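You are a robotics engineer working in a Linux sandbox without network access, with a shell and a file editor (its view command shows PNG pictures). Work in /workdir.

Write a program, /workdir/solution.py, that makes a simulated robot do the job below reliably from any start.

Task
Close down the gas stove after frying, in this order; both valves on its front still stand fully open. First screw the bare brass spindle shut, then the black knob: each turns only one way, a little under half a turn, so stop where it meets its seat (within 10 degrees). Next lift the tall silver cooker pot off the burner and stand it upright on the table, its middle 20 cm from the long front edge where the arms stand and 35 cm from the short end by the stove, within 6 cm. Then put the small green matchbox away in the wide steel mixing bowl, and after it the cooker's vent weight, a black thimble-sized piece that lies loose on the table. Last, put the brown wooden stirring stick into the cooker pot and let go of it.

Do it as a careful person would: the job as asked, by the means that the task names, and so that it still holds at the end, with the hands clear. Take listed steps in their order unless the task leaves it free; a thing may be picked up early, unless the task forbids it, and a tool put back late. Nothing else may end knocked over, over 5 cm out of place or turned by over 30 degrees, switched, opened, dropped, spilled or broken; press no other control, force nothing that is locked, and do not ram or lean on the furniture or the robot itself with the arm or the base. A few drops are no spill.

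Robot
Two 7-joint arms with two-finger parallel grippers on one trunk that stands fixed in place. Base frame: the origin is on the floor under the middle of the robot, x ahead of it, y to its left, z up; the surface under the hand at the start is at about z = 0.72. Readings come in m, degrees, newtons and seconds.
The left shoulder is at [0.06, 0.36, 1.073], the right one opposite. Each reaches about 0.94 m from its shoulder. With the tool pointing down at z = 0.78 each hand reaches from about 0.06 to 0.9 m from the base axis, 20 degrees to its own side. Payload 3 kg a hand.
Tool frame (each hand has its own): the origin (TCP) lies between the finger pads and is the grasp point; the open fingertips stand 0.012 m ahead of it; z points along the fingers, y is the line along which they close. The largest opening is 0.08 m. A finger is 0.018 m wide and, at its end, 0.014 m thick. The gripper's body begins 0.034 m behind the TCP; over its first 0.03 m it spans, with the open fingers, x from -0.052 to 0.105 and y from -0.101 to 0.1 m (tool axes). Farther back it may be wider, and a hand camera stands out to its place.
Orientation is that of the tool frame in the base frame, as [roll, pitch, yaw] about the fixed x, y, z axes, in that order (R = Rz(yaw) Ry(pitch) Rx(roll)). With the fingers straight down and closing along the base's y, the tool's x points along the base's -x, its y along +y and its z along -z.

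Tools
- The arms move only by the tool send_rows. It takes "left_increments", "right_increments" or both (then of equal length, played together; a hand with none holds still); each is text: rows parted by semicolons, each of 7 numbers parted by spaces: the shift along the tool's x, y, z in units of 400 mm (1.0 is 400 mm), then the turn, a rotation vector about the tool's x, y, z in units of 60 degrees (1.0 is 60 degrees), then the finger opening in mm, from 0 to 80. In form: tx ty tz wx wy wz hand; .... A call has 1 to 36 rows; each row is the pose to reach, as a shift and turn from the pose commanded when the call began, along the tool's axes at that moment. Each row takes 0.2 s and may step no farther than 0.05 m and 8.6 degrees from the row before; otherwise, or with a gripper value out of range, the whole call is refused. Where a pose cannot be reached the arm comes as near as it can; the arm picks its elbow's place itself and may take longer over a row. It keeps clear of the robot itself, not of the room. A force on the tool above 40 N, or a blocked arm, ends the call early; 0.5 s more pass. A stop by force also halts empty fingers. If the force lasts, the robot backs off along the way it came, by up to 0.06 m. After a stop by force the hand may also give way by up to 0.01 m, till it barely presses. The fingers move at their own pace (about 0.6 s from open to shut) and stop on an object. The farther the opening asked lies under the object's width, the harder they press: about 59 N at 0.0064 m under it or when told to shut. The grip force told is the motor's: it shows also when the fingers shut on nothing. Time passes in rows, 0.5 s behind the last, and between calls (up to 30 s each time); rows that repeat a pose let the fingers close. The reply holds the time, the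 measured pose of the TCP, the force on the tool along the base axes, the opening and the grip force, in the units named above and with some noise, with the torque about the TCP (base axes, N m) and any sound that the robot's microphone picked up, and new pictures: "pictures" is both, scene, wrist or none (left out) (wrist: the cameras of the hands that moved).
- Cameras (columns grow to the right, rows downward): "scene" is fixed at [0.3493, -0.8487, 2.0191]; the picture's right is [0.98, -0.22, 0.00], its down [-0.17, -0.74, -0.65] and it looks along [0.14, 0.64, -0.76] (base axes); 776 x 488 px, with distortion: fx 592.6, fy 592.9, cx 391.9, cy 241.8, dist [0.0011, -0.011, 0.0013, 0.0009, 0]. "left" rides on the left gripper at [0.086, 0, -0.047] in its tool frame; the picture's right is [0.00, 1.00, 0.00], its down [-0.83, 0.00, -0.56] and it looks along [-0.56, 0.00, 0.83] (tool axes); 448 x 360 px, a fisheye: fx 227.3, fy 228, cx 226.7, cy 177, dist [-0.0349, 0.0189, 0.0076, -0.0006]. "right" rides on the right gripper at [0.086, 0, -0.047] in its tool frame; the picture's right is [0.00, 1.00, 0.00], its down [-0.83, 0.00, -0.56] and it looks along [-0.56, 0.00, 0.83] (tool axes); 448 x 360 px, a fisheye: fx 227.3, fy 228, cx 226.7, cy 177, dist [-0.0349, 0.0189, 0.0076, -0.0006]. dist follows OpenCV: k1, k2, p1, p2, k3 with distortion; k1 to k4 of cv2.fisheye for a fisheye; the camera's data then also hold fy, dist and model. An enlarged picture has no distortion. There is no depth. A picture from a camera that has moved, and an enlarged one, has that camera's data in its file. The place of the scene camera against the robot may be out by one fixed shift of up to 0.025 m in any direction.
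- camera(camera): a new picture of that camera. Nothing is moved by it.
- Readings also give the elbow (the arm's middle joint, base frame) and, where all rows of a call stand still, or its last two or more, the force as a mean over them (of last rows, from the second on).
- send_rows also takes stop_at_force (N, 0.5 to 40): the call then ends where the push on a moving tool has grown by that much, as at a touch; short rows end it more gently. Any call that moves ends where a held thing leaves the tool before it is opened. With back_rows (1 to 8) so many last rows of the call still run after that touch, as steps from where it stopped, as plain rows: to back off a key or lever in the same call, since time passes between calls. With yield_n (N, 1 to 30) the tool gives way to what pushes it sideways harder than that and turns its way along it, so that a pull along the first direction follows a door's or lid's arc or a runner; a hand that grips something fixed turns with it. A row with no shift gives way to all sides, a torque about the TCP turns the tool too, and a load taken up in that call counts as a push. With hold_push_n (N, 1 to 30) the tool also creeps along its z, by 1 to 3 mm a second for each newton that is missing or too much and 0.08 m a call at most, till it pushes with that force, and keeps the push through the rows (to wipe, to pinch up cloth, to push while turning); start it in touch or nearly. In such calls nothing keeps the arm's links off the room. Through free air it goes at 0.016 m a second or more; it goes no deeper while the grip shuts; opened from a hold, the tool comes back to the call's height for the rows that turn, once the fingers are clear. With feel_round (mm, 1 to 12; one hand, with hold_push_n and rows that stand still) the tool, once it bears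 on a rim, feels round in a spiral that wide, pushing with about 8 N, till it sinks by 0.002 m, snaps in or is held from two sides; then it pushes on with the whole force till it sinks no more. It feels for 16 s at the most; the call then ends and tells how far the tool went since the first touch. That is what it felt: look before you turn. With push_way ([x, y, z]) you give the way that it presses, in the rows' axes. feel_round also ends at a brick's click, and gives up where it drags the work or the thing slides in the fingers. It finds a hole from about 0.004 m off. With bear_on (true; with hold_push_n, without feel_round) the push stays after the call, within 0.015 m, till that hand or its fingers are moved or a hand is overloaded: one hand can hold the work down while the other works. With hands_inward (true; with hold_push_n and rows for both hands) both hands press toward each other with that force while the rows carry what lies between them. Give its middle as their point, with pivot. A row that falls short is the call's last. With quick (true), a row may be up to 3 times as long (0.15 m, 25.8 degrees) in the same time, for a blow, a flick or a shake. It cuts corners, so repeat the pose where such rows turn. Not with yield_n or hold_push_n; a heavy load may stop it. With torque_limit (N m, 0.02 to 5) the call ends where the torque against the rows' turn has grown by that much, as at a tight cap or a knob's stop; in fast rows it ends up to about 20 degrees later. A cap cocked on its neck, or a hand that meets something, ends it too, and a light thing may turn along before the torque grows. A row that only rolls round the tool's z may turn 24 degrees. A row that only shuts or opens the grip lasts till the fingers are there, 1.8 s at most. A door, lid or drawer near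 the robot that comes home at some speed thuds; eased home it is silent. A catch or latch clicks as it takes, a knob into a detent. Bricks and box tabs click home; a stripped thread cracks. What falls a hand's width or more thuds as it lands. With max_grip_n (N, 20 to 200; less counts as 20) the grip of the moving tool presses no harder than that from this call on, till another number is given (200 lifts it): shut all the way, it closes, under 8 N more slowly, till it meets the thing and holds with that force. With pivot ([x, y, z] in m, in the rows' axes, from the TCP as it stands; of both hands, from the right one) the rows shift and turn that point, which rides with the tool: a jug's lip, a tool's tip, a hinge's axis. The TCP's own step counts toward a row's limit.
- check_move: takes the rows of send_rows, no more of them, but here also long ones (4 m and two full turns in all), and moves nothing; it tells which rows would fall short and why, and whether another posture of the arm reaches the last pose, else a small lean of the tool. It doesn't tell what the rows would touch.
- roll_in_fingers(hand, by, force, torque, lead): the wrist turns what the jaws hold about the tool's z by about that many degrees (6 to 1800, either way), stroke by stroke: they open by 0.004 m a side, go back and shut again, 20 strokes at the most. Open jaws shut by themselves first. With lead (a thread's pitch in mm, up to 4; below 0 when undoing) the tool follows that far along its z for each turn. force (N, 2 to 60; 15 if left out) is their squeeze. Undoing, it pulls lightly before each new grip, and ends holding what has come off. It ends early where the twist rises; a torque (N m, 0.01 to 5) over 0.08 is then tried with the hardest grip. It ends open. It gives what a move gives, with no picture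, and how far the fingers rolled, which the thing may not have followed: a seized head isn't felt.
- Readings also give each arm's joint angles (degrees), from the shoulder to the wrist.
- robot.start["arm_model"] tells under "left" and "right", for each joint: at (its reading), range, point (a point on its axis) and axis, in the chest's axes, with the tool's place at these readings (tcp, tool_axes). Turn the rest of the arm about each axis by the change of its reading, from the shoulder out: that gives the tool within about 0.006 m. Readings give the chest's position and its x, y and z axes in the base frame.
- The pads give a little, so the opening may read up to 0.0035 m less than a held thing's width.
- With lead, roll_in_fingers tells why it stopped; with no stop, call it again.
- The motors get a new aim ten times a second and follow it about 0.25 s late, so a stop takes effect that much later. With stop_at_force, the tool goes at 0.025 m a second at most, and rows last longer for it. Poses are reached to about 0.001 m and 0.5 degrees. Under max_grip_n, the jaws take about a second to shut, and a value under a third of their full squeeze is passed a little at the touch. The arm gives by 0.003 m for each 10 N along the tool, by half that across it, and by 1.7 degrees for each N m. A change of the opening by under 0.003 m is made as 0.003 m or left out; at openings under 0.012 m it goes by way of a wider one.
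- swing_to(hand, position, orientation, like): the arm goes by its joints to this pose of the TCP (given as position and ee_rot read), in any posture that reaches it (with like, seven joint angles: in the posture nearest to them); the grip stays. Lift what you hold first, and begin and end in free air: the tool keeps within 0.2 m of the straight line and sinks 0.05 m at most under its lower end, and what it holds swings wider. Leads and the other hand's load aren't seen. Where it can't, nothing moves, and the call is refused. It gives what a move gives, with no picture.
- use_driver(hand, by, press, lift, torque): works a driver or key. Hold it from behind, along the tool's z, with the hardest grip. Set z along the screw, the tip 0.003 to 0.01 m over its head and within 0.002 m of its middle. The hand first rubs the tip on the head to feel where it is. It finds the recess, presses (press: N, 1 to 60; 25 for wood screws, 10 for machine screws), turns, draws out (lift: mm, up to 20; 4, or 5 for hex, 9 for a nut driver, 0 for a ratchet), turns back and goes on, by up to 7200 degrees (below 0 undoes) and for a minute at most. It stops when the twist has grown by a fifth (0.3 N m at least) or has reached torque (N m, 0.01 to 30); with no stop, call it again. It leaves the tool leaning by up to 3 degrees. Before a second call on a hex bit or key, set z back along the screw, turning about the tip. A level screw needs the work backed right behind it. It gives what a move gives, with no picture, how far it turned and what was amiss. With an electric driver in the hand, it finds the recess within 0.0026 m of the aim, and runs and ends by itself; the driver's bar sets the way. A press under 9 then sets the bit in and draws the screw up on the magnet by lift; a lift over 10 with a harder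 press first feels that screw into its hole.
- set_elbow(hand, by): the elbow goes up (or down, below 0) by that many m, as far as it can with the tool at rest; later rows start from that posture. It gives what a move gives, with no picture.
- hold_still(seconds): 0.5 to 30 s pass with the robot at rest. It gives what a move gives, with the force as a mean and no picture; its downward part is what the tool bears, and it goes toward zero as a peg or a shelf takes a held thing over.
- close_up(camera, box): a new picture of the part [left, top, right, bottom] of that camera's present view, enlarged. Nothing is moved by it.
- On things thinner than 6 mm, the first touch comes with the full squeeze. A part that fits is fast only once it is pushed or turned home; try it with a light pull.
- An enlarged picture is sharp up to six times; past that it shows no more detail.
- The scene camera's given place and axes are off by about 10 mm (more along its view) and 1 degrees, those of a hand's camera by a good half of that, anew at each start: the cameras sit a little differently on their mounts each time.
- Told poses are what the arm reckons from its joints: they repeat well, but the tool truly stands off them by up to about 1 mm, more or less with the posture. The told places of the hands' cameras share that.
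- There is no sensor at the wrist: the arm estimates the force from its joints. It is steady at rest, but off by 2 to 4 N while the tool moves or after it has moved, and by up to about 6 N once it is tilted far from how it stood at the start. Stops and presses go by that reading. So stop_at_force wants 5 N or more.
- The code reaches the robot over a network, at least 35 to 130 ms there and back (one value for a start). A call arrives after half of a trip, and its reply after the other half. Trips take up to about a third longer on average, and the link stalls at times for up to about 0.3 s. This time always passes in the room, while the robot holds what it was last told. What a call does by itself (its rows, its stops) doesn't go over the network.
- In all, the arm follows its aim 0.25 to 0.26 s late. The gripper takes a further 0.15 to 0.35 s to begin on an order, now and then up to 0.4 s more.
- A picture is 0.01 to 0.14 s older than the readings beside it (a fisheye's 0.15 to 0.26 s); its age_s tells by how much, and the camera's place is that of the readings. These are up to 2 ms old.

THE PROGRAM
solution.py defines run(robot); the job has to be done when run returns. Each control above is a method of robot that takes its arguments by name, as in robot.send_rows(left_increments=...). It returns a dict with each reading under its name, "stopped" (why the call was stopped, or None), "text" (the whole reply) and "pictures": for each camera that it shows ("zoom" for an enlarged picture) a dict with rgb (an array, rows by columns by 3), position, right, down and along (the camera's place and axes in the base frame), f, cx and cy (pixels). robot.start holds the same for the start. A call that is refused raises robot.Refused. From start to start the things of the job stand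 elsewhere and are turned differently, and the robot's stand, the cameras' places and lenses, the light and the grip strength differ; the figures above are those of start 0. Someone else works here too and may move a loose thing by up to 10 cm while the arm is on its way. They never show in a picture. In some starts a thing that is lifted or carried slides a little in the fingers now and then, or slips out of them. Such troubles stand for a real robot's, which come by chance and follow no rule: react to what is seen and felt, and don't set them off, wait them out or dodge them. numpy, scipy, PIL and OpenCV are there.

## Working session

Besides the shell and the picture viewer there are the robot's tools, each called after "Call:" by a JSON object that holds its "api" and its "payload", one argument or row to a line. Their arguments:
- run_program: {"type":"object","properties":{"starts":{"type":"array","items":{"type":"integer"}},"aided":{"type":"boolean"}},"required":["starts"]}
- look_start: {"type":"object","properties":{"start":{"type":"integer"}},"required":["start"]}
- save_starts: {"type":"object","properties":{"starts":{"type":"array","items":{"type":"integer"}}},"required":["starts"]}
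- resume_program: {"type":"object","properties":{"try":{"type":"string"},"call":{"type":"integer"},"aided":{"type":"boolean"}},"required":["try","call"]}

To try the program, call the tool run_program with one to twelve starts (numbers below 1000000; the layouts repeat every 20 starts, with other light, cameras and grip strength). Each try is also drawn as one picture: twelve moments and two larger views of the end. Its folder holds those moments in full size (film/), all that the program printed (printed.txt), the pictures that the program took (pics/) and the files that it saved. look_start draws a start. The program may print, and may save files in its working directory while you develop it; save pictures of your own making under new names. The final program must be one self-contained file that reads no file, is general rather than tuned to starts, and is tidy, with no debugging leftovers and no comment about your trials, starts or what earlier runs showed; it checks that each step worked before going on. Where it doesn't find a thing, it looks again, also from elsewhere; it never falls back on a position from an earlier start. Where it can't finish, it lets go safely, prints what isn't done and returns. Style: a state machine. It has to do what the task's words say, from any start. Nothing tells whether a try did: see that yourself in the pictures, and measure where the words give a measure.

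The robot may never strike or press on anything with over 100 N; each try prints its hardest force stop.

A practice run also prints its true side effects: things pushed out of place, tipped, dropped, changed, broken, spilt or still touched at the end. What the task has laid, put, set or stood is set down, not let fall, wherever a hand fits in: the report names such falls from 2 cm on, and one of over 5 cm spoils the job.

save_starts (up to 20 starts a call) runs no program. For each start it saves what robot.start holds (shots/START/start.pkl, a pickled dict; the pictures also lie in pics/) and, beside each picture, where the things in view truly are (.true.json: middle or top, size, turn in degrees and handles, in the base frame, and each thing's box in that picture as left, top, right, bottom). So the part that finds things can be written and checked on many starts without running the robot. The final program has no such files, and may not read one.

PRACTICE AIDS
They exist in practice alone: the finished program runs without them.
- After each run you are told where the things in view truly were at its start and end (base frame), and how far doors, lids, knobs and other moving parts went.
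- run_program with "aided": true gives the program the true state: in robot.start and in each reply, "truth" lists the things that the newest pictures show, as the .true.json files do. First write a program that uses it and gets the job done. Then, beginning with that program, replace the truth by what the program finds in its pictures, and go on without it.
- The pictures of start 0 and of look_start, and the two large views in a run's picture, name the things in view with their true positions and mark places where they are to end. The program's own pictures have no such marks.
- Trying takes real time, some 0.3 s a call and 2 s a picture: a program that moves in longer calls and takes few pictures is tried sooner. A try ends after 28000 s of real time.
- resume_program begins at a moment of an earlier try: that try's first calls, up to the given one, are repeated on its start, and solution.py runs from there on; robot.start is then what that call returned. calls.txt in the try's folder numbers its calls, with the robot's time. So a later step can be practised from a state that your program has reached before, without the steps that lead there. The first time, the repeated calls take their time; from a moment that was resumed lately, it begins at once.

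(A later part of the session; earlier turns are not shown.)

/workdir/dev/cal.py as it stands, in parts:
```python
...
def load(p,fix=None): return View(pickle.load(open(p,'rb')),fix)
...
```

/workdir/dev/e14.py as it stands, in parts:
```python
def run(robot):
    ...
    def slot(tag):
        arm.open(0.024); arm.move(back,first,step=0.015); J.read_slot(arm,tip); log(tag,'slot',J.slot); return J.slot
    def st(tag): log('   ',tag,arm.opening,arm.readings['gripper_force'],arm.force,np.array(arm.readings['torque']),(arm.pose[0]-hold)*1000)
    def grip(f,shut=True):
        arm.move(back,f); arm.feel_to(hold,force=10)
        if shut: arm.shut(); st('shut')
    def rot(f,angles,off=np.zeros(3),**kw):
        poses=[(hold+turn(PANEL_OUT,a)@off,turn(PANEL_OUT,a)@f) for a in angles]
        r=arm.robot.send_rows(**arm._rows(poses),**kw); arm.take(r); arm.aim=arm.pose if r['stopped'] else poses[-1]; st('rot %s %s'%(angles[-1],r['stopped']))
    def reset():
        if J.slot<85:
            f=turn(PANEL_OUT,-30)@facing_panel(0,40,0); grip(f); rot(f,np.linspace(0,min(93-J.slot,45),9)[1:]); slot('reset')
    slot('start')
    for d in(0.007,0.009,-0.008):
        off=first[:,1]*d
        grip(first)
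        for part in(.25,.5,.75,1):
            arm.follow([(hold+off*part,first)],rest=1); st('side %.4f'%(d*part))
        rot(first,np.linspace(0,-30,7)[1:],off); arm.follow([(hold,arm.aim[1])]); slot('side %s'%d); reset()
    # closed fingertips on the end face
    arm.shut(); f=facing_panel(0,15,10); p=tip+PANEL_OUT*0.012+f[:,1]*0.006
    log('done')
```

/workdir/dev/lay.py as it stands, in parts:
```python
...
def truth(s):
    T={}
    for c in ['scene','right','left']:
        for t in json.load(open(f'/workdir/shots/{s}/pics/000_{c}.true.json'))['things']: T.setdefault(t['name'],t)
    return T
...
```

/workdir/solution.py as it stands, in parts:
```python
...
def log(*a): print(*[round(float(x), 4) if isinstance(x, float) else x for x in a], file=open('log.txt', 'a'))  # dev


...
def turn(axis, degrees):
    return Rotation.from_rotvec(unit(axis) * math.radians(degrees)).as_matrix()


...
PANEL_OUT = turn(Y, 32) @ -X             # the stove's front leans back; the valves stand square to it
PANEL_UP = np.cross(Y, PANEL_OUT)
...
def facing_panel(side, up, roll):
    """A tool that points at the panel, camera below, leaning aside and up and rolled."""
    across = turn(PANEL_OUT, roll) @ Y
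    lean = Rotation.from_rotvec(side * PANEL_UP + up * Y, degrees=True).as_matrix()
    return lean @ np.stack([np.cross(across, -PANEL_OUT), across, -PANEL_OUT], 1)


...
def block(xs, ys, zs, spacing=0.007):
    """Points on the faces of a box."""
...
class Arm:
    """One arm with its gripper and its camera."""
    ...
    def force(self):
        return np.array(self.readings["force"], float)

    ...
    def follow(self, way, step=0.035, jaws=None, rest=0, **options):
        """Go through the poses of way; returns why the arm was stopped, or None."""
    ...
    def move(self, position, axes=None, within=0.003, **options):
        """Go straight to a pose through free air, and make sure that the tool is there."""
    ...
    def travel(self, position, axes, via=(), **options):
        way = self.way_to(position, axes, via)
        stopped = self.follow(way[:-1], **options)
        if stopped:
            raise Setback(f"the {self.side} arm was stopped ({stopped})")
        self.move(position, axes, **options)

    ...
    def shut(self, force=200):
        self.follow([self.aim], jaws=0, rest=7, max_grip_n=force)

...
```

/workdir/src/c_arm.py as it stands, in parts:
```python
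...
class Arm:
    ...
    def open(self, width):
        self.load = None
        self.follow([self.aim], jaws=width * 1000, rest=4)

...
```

```bash
cd /workdir && for s in 0 3 8 12 17; do echo "== $s"; grep -E "^  push|^knob" runs/022_start$s/log.txt | awk '{printf "%s/%s/%s/%s  ", $2,$3,$4,$5}' | cut -c1-600; echo; done; grep -h "gripper_force" -r runs/022_start*/calls.txt | head -2; python3 - <<'EOF'
import pickle
st=pickle.load(open('/workdir/shots/18/start.pkl','rb'))
print([k for k in st]); print(st['text'][:1500])
EOF
```

```text
== 0
160.0/[/0.672/-0.0931  145.0/136.0/2.5/8  121.0/119.0/2.4/10  104.0/106.0/3.4/11  91.0/92.0/3.6/11  77.0/80.0/4.3/14  65.0/60.0/3.2/11  53/46/1.7/11  53.0/[/0.6723/-0.0933  38.0/35.0/4.4/11  20.0/26.0/5.8/12  11.0/16.0/7.0/14  1.0/-2.0/6.4/12  0/-2/6.0/12  0/-3/7.3/15  0/-5/8.2/18  0/-6/8.9/20  -0.5/[/0.6716/-0.0931  

== 3
160.0/[/0.67/-0.0919  145.0/140.0/3.5/9  125.0/124.0/3.1/9  109.0/112.0/3.8/10  97.0/97.0/3.9/10  82.0/82.0/3.9/10  67.0/58.0/1.8/8  53/49/2.0/7  57.0/[/0.6708/-0.0914  42.0/39.0/4.2/5  24.0/26.0/4.8/7  11.0/14.0/5.4/10  0/1/5.6/9  0/-10/5.4/9  0/-10/5.0/10  0.0/[/0.6707/-0.0918  

== 8
160.0/[0.7724/0.008/0.7873]  145.0/147.0/6.2/11  132.0/134.0/6.8/14  119.0/123.0/7.9/13  108.0/108.0/7.9/13  93.0/85.0/5.8/10  70.0/81.0/8.8/13  66.0/53.0/5.7/12  62.5/[0.772/0.0081/0.7872]  47.5/48.5/5.3/8  33.5/31.5/4.9/8  16.5/28.5/7.6/13  13.5/17.5/8.5/17  2.5/4.5/9.1/19  0/-10/6.7/17  0/-11/6.2/18  0.0/[0.7722/0.0082/0.7879]  

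== 12
160.0/[/0.671/-0.0441  145.0/148.0/6.3/12  133.0/137.0/7.4/15  122.0/125.0/8.1/15  110.0/112.0/8.6/18  97.0/99.0/9.1/17  84.0/75.0/6.7/16  60.0/71.0/9.4/20  56.0/50.0/7.9/17  62.0/[/0.6709/-0.0431  47.0/49.0/5.5/12  34.0/36.0/6.1/11  21.0/28.0/7.6/16  13.0/19.0/9.0/19  4.0/9.0/10.1/22  0/0/10.1/20  0/-11/9.4/20  0/-10/9.0/19  0.0/[/0.6699/-0.0437  

== 17
160.0/[/0.7221/-0.0419  145.0/147.0/5.8/15  132.0/134.0/6.4/15  119.0/125.0/8.1/15  110.0/108.0/7.5/15  93.0/86.0/5.7/12  71.0/82.0/8.6/15  67.0/55.0/5.7/12  63.0/[/0.7223/-0.0422  48.0/49.0/5.3/8  34.0/36.0/5.7/8  21.0/29.0/7.5/12  14.0/20.0/8.7/15  5.0/8.0/9.3/17  0/-3/8.8/16  0/-10/8.4/17  0/-10/8.0/17  0.0/[/0.7224/-0.0419  

['stopped', 'text', 'time_s', 'left_position', 'left_ee_rot', 'left_force', 'left_torque', 'left_opening', 'left_gripper_force', 'left_joint angles', 'left_elbow', 'right_position', 'right_ee_rot', 'right_force', 'right_torque', 'right_opening', 'right_gripper_force', 'right_joint angles', 'right_elbow', 'chest position', 'chest axes', 'pictures', 'arm_model']
time_s: 0.0
left_position: [0.5429, 0.3373, 1.2916]
left_ee_rot: [180.0, 0.0, -180.0]
left_force: [0.0, 0.0, 0.0]
left_torque: [0.0, 0.0, 0.0]
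left_opening: 0.08
left_gripper_force: 0.0
left_joint angles: [3.2, -11.9, -0.5, 99.4, -0.1, 92.5, 2.8]
left_elbow: [0.0749, 0.36, 1.3989]
right_position: [0.5206, -0.1825, 1.204]
right_ee_rot: [-180.0, 0.0, -180.0]
right_force: [0.0, 0.0, 0.0]
right_torque: [0.0, 0.0, 0.0]
right_opening: 0.08
right_gripper_force: 0.1
right_joint angles: [12.7, -12.4, 7.5, 112.8, 1.6, 79.6, 19.8]
right_elbow: [0.069, -0.347, 1.3989]
chest position: [0.0002, 0.0, 1.0729]
chest axes: [[1.0, -0.0002, 0.0], [0.0002, 1.0, 0.0], [0.0, 0.0, 1.0]]
```

```bash
cd /workdir && python3 - <<'EOF'
s=open('dev/e13.py').read()
head=s[:s.index("    slot('start')")].replace("def grip(f,shut=True):","def grip(f,shut=True,force=200):").replace("arm.shut(); st","arm.shut(force); st")
body='''    slot('start')
    for force in(25,32,39,46):
        grip(first,force=force); rot(first,np.linspace(0,12,4)[1:] * (1 if J.slot<135 else -1)); slot('grip %d'%force)
    f=turn(PANEL_OUT,35)@facing_panel(0,40,0)
    grip(f); rot(f,[-10,-35,-60,-75,-75],quick=True); slot('quick')
'''
open('dev/e14.py','w').write(head+body)
EOF
cat src/*.py dev/e14.py > solution.py
```

```text
(no output)
```

Call:
{"api": "resume_program", "payload": {
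  "try": "022_start18",
  "call": 69
}}

```text
start 18: the program ran to its end; ended at 142 s after 44 calls; force stops 0; side effects: none; picture: runs/028_start18/film.png
truly, at the start (base frame, m): brass gas spindle middle [0.661, 0.272, 0.795], turned to 160.0 degrees (shut 0.0, open 160.0); black gas knob middle [0.661, -0.092, 0.795], turned to 160.0 degrees (shut 0.0, open 160.0); pressure cooker pot middle [0.833, 0.253, 0.913], turned -90.0 degrees; cooking table top [0.535, -0.316, 0.72], turned -90.0 degrees; matchbox middle [0.572, 0.228, 0.727], turned -42.0 degrees; steel mixing bowl middle [0.28, -0.371, 0.751], turned 90.0 degrees; cooker vent weight middle [0.469, -0.473, 0.729], turned 102.0 degrees; wooden stirring stick middle [0.452, 0.157, 0.724], turned -94.0 degrees; power key middle [0.694, -0.147, 0.898], slid to -0.0 (shut 0.0, open 0.002); plus key middle [0.703, -0.107, 0.9], slid to -0.0 (shut 0.0, open 0.002); blue jar lid middle [0.598, -0.189, 0.838], turned -90.0 degrees; minus key middle [0.709, -0.017, 0.9], slid to -0.0 (shut 0.0, open 0.002); egg middle [0.823, -0.102, 0.927], turned 169.0 degrees; egg middle [0.83, -0.048, 0.927], turned 22.0 degrees; turmeric jar middle [0.598, -0.189, 0.781], turned -90.0 degrees
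truly, at the end (base frame, m): brass gas spindle middle [0.661, 0.272, 0.795], turned to 100.0 degrees (shut 0.0, open 160.0); black gas knob middle [0.661, -0.092, 0.795], turned to 160.0 degrees (shut 0.0, open 160.0); pressure cooker pot middle [0.833, 0.253, 0.913], turned -90.0 degrees; cooking table top [0.535, -0.316, 0.72], turned -90.0 degrees; matchbox middle [0.572, 0.228, 0.727], turned -42.0 degrees; steel mixing bowl middle [0.28, -0.371, 0.751], turned 90.0 degrees; cooker vent weight middle [0.469, -0.473, 0.729], turned 102.0 degrees; wooden stirring stick middle [0.452, 0.157, 0.724], turned -94.0 degrees; bunched plastic bag middle [0.598, 0.32, 0.734]; eggshell piece middle [0.623, 0.248, 0.722], turned -130.0 degrees; onion peel middle [0.609, 0.309, 0.722], turned -70.0 degrees; dry peel flake middle [0.646, 0.23, 0.721], turned -100.0 degrees; spent match middle [0.733, 0.262, 0.826], turned 16.0 degrees; onion peel middle [0.583, 0.312, 0.722], turned 0.0 degrees; eggshell piece middle [0.628, 0.212, 0.722], turned -70.0 degrees; matchbox tray middle [0.572, 0.228, 0.726], slid to 0.0 (shut 0.0, open 0.036)
truly, parts that move: brass gas spindle turns from 0 (shut) to 160 (open) degrees: 160 at the start, 100 to 160 on the way, 100 at the end; black gas knob turns from 0 (shut) to 160 (open) degrees: 160 at the start, 160 to 160 on the way, 160 at the end; power key slides from 0 (shut) to 2 (open) mm: -0 at the start, -0 to -0 on the way, -0 at the end; plus key slides from 0 (shut) to 2 (open) mm: -0 at the start, -0 to -0 on the way, -0 at the end; minus key slides from 0 (shut) to 2 (open) mm: -0 at the start, -0 to -0 on the way, -0 at the end; matchbox tray slides from 0 (shut) to 36 (open) mm: 0 at the start, 0 to 0 on the way, 0 at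 the end
```

```bash
cd /workdir && cat runs/028_start18/log.txt | cut -c1-200; cat runs/028_start18/printed.txt | tail -5
```

```text
start slot 128
    shut 0.0069 26.3 [-1.5 -0.4  4. ] [ 0.06 -0.07  0.08]
    rot 12.0 None 0.0071 25.9 [-0.8 -2.3  5.2] [0.02 0.04 0.1 ]
grip 25 slot 128
    shut 0.0069 31.0 [-0.6  1.2  2. ] [ 0.02  0.08 -0.05]
    rot 12.0 None 0.0069 31.3 [-1.8 -0.7  2.9] [ 0.08 -0.05  0.09]
grip 32 slot 128
    shut 0.0069 46.1 [-0.9 -0.2  3.7] [0.22 0.04 0.15]
    rot 12.0 None 0.0069 46.4 [-1.9 -2.9  3.2] [ 0.42 -0.02 -0.05]
grip 39 slot 135
    shut 0.0069 51.1 [-2.3 -2.   0.4] [-0.04 -0.14  0.12]
    rot -12.0 None 0.0069 51.0 [ 1.  -2.9  2.3] [ 0.01 -0.01  0.05]
grip 46 slot 134
    shut 0.0069 50.9 [-0.8 -3.2  2.1] [ 0.29 -0.05  0.11]
    rot -75 None 0.0069 50.9 [ 1.3 -1.7  3.5] [-0.18  0.03  0.12]
quick slot 100
```

```bash
cd /workdir && python3 - <<'EOF'
s=open('dev/e13.py').read()
head=s[:s.index("    slot('start')")].replace("def grip(f,shut=True):","def grip(f,shut=True,force=200):").replace("arm.shut(); st","arm.shut(force); st")
head+='''    def truth():
        r=robot.camera(camera='scene')
        return [t['now'] for t in r['truth'] if 'spindle' in t['name']] if isinstance(r.get('truth'),list) else [t['now'] for t in r['truth']['things'] if 'spindle' in t['name']]
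    def truthw():
        r=robot.camera(camera='left'); T=r['truth'] if isinstance(r.get('truth'),list) else r['truth']['things']
        return [t['now'] for t in T if 'spindle' in t['name']]
    def steps(f,angles):
        for a in angles:
            arm.follow([(hold,turn(PANEL_OUT,a)@f)],rest=1); log('  at',a,truthw(),arm.opening,arm.force,np.dot(arm.readings['torque'],PANEL_OUT))
'''
open('dev/e_head.py','w').write(head)
body='''    f=turn(PANEL_OUT,15)@facing_panel(0,40,0)
    grip(f); log(truthw())
    steps(f,list(range(3,25,3))+list(range(21,-55,-3)))
    slot('end')
'''
open('dev/e14.py','w').write(head+body)
EOF
cat src/*.py dev/e14.py > solution.py
```

```text
(no output)
```

Call:
{"api": "resume_program", "payload": {
  "try": "022_start18",
  "call": 69,
  "aided": true
}}

```text
start 18: the program ran to its end; ended at 135 s after 76 calls; force stops 0; side effects: none; picture: runs/029_start18/film.png
truly, at the start (base frame, m): brass gas spindle middle [0.661, 0.272, 0.795], turned to 160.0 degrees (shut 0.0, open 160.0); black gas knob middle [0.661, -0.092, 0.795], turned to 160.0 degrees (shut 0.0, open 160.0); pressure cooker pot middle [0.833, 0.253, 0.913], turned -90.0 degrees; cooking table top [0.535, -0.316, 0.72], turned -90.0 degrees; matchbox middle [0.572, 0.228, 0.727], turned -42.0 degrees; steel mixing bowl middle [0.28, -0.371, 0.751], turned 90.0 degrees; cooker vent weight middle [0.469, -0.473, 0.729], turned 102.0 degrees; wooden stirring stick middle [0.452, 0.157, 0.724], turned -94.0 degrees; power key middle [0.694, -0.147, 0.898], slid to -0.0 (shut 0.0, open 0.002); plus key middle [0.703, -0.107, 0.9], slid to -0.0 (shut 0.0, open 0.002); blue jar lid middle [0.598, -0.189, 0.838], turned -90.0 degrees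; minus key middle [0.709, -0.017, 0.9], slid to -0.0 (shut 0.0, open 0.002); egg middle [0.823, -0.102, 0.927], turned 169.0 degrees; egg middle [0.83, -0.048, 0.927], turned 22.0 degrees; turmeric jar middle [0.598, -0.189, 0.781], turned -90.0 degrees
truly, at the end (base frame, m): brass gas spindle middle [0.661, 0.272, 0.795], turned to 100.2 degrees (shut 0.0, open 160.0); black gas knob middle [0.661, -0.092, 0.795], turned to 160.0 degrees (shut 0.0, open 160.0); pressure cooker pot middle [0.833, 0.253, 0.913], turned -90.0 degrees; cooking table top [0.535, -0.316, 0.72], turned -90.0 degrees; matchbox middle [0.572, 0.228, 0.727], turned -42.0 degrees; steel mixing bowl middle [0.28, -0.371, 0.751], turned 90.0 degrees; cooker vent weight middle [0.469, -0.473, 0.729], turned 102.0 degrees; wooden stirring stick middle [0.452, 0.157, 0.724], turned -94.0 degrees; bunched plastic bag middle [0.598, 0.32, 0.734]; eggshell piece middle [0.623, 0.248, 0.722], turned -130.0 degrees; onion peel middle [0.609, 0.309, 0.722], turned -70.0 degrees; dry peel flake middle [0.646, 0.23, 0.721], turned -100.0 degrees; spent match middle [0.733, 0.262, 0.826], turned 16.0 degrees; onion peel middle [0.583, 0.312, 0.722], turned 0.0 degrees; eggshell piece middle [0.628, 0.212, 0.722], turned -70.0 degrees; matchbox tray middle [0.572, 0.228, 0.726], slid to 0.0 (shut 0.0, open 0.036)
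truly, parts that move: brass gas spindle turns from 0 (shut) to 160 (open) degrees: 160 at the start, 100.2 to 160 on the way, 100.2 at the end; black gas knob turns from 0 (shut) to 160 (open) degrees: 160 at the start, 160 to 160 on the way, 160 at the end; power key slides from 0 (shut) to 2 (open) mm: -0 at the start, -0 to -0 on the way, -0 at the end; plus key slides from 0 (shut) to 2 (open) mm: -0 at the start, -0 to -0 on the way, -0 at the end; minus key slides from 0 (shut) to 2 (open) mm: -0 at the start, -0 to -0 on the way, -0 at the end; matchbox tray slides from 0 (shut) to 36 (open) mm: 0 at the start, 0 to 0 on the way, 0 at the end
```

```bash
cd /workdir && cat runs/029_start18/log.txt | cut -c1-200; cat runs/029_start18/printed.txt | tail -5
```

```text
    shut 0.0069 51.3 [-0.2 -2.1  2.2] [ 0.09 -0.08  0.  ]
[128.0]
  at 3 [131.0] 0.0069 [-1.3 -1.6  1.8] -0.2958
  at 6 [133.4] 0.0069 [-1.2 -2.   1.4] -0.3275
  at 9 [136.0] 0.0069 [-0.7 -1.7  2.3] -0.3413
  at 12 [139.0] 0.0069 [-2.1 -2.2  2.1] -0.1018
  at 15 [141.4] 0.0069 [-0.5 -2.1  2.5] -0.141
  at 18 [143.2] 0.0069 [-1.8 -1.8  3.5] -0.264
  at 21 [143.7] 0.0069 [ 0.1 -3.3  2.4] -0.0498
  at 24 [143.7] 0.0069 [ 1.1 -4.4  2.2] -0.14
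  at 21 [141.9] 0.0069 [ 0.3 -3.8  2.1] -0.1643
  at 18 [141.8] 0.0069 [ 1.5 -5.2  1.7] -0.1368
  at 15 [141.8] 0.0069 [ 2.  -3.5  1.5] -0.1845
  at 12 [141.8] 0.0069 [ 0.4 -4.7  1.5] -0.0339
  at 9 [141.8] 0.0069 [ 0.9 -4.2  1.2] -0.0435
  at 6 [140.1] 0.0069 [ 0.4 -3.8  1. ] -0.0657
  at 3 [138.1] 0.0069 [ 0.4 -4.8  1.9] -0.0795
  at 0 [135.5] 0.0069 [ 1.  -3.4  2.7] 0.0201
  at -3 [132.8] 0.0069 [ 0.9 -4.   2.9] 0.0562
  at -6 [130.6] 0.0069 [ 0.8 -2.4  2.8] 0.0244
  at -9 [127.4] 0.0069 [ 2.  -4.4  2.3] -0.1007
  at -12 [124.9] 0.0069 [ 1.8 -3.9  2.2] -0.1336
  at -15 [122.3] 0.0069 [ 1.  -2.2  1.7] 0.0456
  at -18 [119.7] 0.0069 [ 0.2 -2.9  1.1] 0.0541
  at -21 [117.2] 0.0069 [-0.2 -2.1  1.6] -0.1261
  at -24 [114.3] 0.0069 [ 1.1 -2.2  1.8] -0.0329
  at -27 [111.9] 0.0069 [ 0.6 -1.7  2.4] 0.0307
  at -30 [111.6] 0.0069 [ 1.3 -0.1  1.8] 0.2385
  at -33 [111.6] 0.0069 [-0.1  0.3  1.1] 0.0891
  at -36 [111.6] 0.0069 [-1.1 -0.2  2.4] 0.0392
  at -39 [111.6] 0.0069 [3.  0.1 2.3] 0.2046
  at -42 [110.2] 0.0069 [ 0.5 -0.1  3. ] 0.2321
  at -45 [107.9] 0.0069 [0.5 1.5 2.9] 0.0986
  at -48 [105.5] 0.0069 [-0.4  1.4  3.2] 0.2184
  at -51 [102.5] 0.0069 [1.8 2.2 2.8] 0.1982
  at -54 [100.2] 0.0069 [0.8 1.9 4. ] 0.2905
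end slot 100
```

```bash
cd /workdir && cat > /tmp/body.py <<'EOF'
    grip(first,force=20); st('gripped')
    for k in range(1,11):
        arm.follow([(hold+PANEL_UP*0.0015*k,first)],rest=1); st('pull up %d'%k)
        if (arm.pose[0]-hold)@PANEL_UP>0.002: break
    arm.open(0.024); arm.move(back,first); log(truthw())
    arm.shut()
    # edge of the shut fingertips on the end face
    for lean,local in((25,np.array([-0.008,0.006,0.012])),):
        f=turn(PANEL_OUT,15)@facing_panel(0,lean,0)
        pts=block((-0.008,0.008),(0.006,0.006),(0.012,0.012),0.002); local=pts[(pts@f.T@PANEL_OUT).argmin()]; log(local)
        def pose(a,depth): g=turn(PANEL_OUT,a)@f; return tip-PANEL_OUT*depth-g@local,g
        arm.move(*pose(0,-0.008))
        for d in np.arange(0,0.02,0.002):
            arm.follow([pose(0,d)],rest=1); st('press %.3f'%d)
            if arm.force@PANEL_OUT>28: break
        for a in range(-5,-31,-5):
            arm.follow([pose(a,d)],rest=1); log('  at',a,truthw(),arm.force,np.dot(arm.readings['torque'],PANEL_OUT),(arm.pose[0]-pose(a,0)[0])*1000)
        arm.follow([pose(a,-0.02)]); log(truthw())
EOF
cat src/*.py dev/e_head.py /tmp/body.py > solution.py
```

```text
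(no output)
```

Call:
{"api": "resume_program", "payload": {
  "try": "022_start18",
  "call": 76,
  "aided": true
}}

```text
start 18: the program ran to its end; ended at 132 s after 37 calls; force stops 0; side effects: none; picture: runs/030_start18/film.png
truly, at the start (base frame, m): brass gas spindle middle [0.661, 0.272, 0.795], turned to 160.0 degrees (shut 0.0, open 160.0); black gas knob middle [0.661, -0.092, 0.795], turned to 160.0 degrees (shut 0.0, open 160.0); pressure cooker pot middle [0.833, 0.253, 0.913], turned -90.0 degrees; cooking table top [0.535, -0.316, 0.72], turned -90.0 degrees; matchbox middle [0.572, 0.228, 0.727], turned -42.0 degrees; steel mixing bowl middle [0.28, -0.371, 0.751], turned 90.0 degrees; cooker vent weight middle [0.469, -0.473, 0.729], turned 102.0 degrees; wooden stirring stick middle [0.452, 0.157, 0.724], turned -94.0 degrees; power key middle [0.694, -0.147, 0.898], slid to -0.0 (shut 0.0, open 0.002); plus key middle [0.703, -0.107, 0.9], slid to -0.0 (shut 0.0, open 0.002); blue jar lid middle [0.598, -0.189, 0.838], turned -90.0 degrees; minus key middle [0.709, -0.017, 0.9], slid to -0.0 (shut 0.0, open 0.002); egg middle [0.823, -0.102, 0.927], turned 169.0 degrees; egg middle [0.83, -0.048, 0.927], turned 22.0 degrees; turmeric jar middle [0.598, -0.189, 0.781], turned -90.0 degrees
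truly, at the end (base frame, m): brass gas spindle middle [0.661, 0.272, 0.795], turned to 90.3 degrees (shut 0.0, open 160.0); black gas knob middle [0.661, -0.092, 0.795], turned to 160.0 degrees (shut 0.0, open 160.0); pressure cooker pot middle [0.833, 0.253, 0.913], turned -90.0 degrees; cooking table top [0.535, -0.316, 0.72], turned -90.0 degrees; matchbox middle [0.572, 0.228, 0.727], turned -42.0 degrees; steel mixing bowl middle [0.28, -0.371, 0.751], turned 90.0 degrees; cooker vent weight middle [0.469, -0.473, 0.729], turned 102.0 degrees; wooden stirring stick middle [0.452, 0.157, 0.724], turned -94.0 degrees; eggshell piece middle [0.623, 0.248, 0.722], turned -130.0 degrees; bunched plastic bag middle [0.598, 0.32, 0.734]; spent match middle [0.706, 0.221, 0.826], turned 47.0 degrees; onion peel middle [0.609, 0.309, 0.722], turned -70.0 degrees; dry peel flake middle [0.646, 0.23, 0.721], turned -100.0 degrees; eggshell piece middle [0.628, 0.212, 0.722], turned -70.0 degrees; matchbox tray middle [0.572, 0.228, 0.726], slid to 0.0 (shut 0.0, open 0.036); onion peel middle [0.583, 0.312, 0.722], turned 0.0 degrees
truly, parts that move: brass gas spindle turns from 0 (shut) to 160 (open) degrees: 160 at the start, 90.3 to 160 on the way, 90.3 at the end; black gas knob turns from 0 (shut) to 160 (open) degrees: 160 at the start, 160 to 160 on the way, 160 at the end; power key slides from 0 (shut) to 2 (open) mm: -0 at the start, -0 to -0 on the way, -0 at the end; plus key slides from 0 (shut) to 2 (open) mm: -0 at the start, -0 to -0 on the way, -0 at the end; minus key slides from 0 (shut) to 2 (open) mm: -0 at the start, -0 to -0 on the way, -0 at the end; matchbox tray slides from 0 (shut) to 36 (open) mm: 0 at the start, 0 to 0 on the way, 0 at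 the end
```

```bash
cd /workdir && cat runs/030_start18/log.txt | cut -c1-200; cat runs/030_start18/printed.txt | tail -5
```

```text
    shut 0.0069 22.5 [-1.3 -3.   2.4] [ 0.2  -0.02  0.21]
    gripped 0.0069 22.5 [-1.3 -3.   2.4] [ 0.2  -0.02  0.21]
    pull up 1 0.0069 23.0 [-4.3 -1.7  0.3] [ 0.2  -0.06  0.19]
    pull up 2 0.0069 22.3 [-6.2 -2.3 -0.9] [ 0.21 -0.1   0.2 ]
    pull up 3 0.0069 22.7 [-5.5 -2.3 -2.9] [ 0.21 -0.1   0.21]
    pull up 4 0.0069 22.8 [-7.9 -1.1 -5.9] [ 0.19 -0.07  0.19]
    pull up 5 0.0069 22.8 [-9.3 -2.1 -7.2] [0.19 0.01 0.21]
    pull up 6 0.0069 22.1 [-11.2  -2.5  -8.5] [ 0.21 -0.01  0.21]
    pull up 7 0.0069 23.2 [-11.8  -0.7 -10.2] [0.18 0.   0.18]
    pull up 8 0.0069 22.9 [-13.3  -1.5 -11.3] [0.19 0.03 0.19]
    pull up 9 0.0069 23.0 [-11.1  -1.2 -11.3] [0.29 0.14 0.12]
[90.5]
[-0.008  0.006  0.012]
    press 0.000 0.0 39.0 [-3.1  0.3  2.6] [ 0.13 -0.03  0.19]
    press 0.002 0.0 38.8 [-8.7  0.6  5.1] [ 0.15 -0.03  0.22]
    press 0.004 0.0 38.1 [-11.9   0.2   7.3] [ 0.14 -0.05  0.23]
    press 0.006 0.0 38.5 [-18.8   0.9  10.8] [ 0.17 -0.06  0.26]
    press 0.008 0.0 39.1 [-23.1   2.3  13.2] [ 0.17 -0.07  0.28]
    press 0.010 0.0 38.6 [-28.8   1.   16.6] [ 0.18 -0.11  0.3 ]
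  at -5 [90.4] [-29.7   2.6  18.6] -0.0975 [-0.0246  0.0872 -0.4186]
  at -10 [90.4] [-26.2   2.3  18.7] -0.2724 [ 0.1635  0.0671 -0.1574]
  at -15 [90.3] [-25.9   1.9  20.9] -0.1664 [ 0.245   0.3    -0.0069]
  at -20 [90.3] [-26.6   2.8  20.2] -0.1421 [0.3178 0.2873 0.1295]
  at -25 [90.3] [-27.1   2.8  22.5] -0.0255 [0.5796 0.3305 0.4486]
  at -30 [90.3] [-26.1   3.2  20.3] 0.036 [0.6286 0.2316 0.647 ]
[90.3]
```

```bash
cd /workdir
cat > dev/e15.py <<'EOF'


def run(robot):
    arm=Arm(robot,'left')
    def T(r): return r['truth'] if isinstance(r['truth'],list) else r['truth']['things']
    def now(): return [t['now'] for t in T(robot.camera(camera='left')) if 'spindle' in t['name']][0]
    sp=[t for t in T(robot.start) if 'spindle' in t['name']][0]
    tip=np.array(sp['pivot'])+np.array([0.6521,0.2721,0.8005])-[0.671,0.272,0.788]
    back=tip+PANEL_OUT*0.027; hold=tip-PANEL_OUT*0.003
    first=turn(PANEL_OUT,10)@facing_panel(0,40,0)
    arm.jaws=24; arm.travel(back,first); arm.move(hold,step=0.01); arm.shut(20); f0=arm.force; g=arm.readings['gripper_force']; p0=arm.pose[0]; best=0
    for k in range(1,16):
        arm.follow([(hold+PANEL_UP*0.002*k,first)],rest=1); best=max(best,-(arm.force-f0)@PANEL_UP)
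        if (arm.pose[0]-p0)@PANEL_UP>0.0012 or best>30: break
    arm.open(0.024); arm.move(hold,step=0.01); out=[]
    for k in range(4):
        arm.shut(); F=arm.readings['gripper_force']
        arm.follow([(hold, turn(PANEL_OUT, -40 * part) @ first) for part in np.linspace(0.125, 1, 8)])
        arm.open(0.024); arm.move(hold,first); out.append(now())
    arm.move(back)
    log('F',F,'g',g,'mu',round(best/2/g,2),out)
EOF
cat src/*.py dev/e15.py > solution.py
```

```text
(no output)
```

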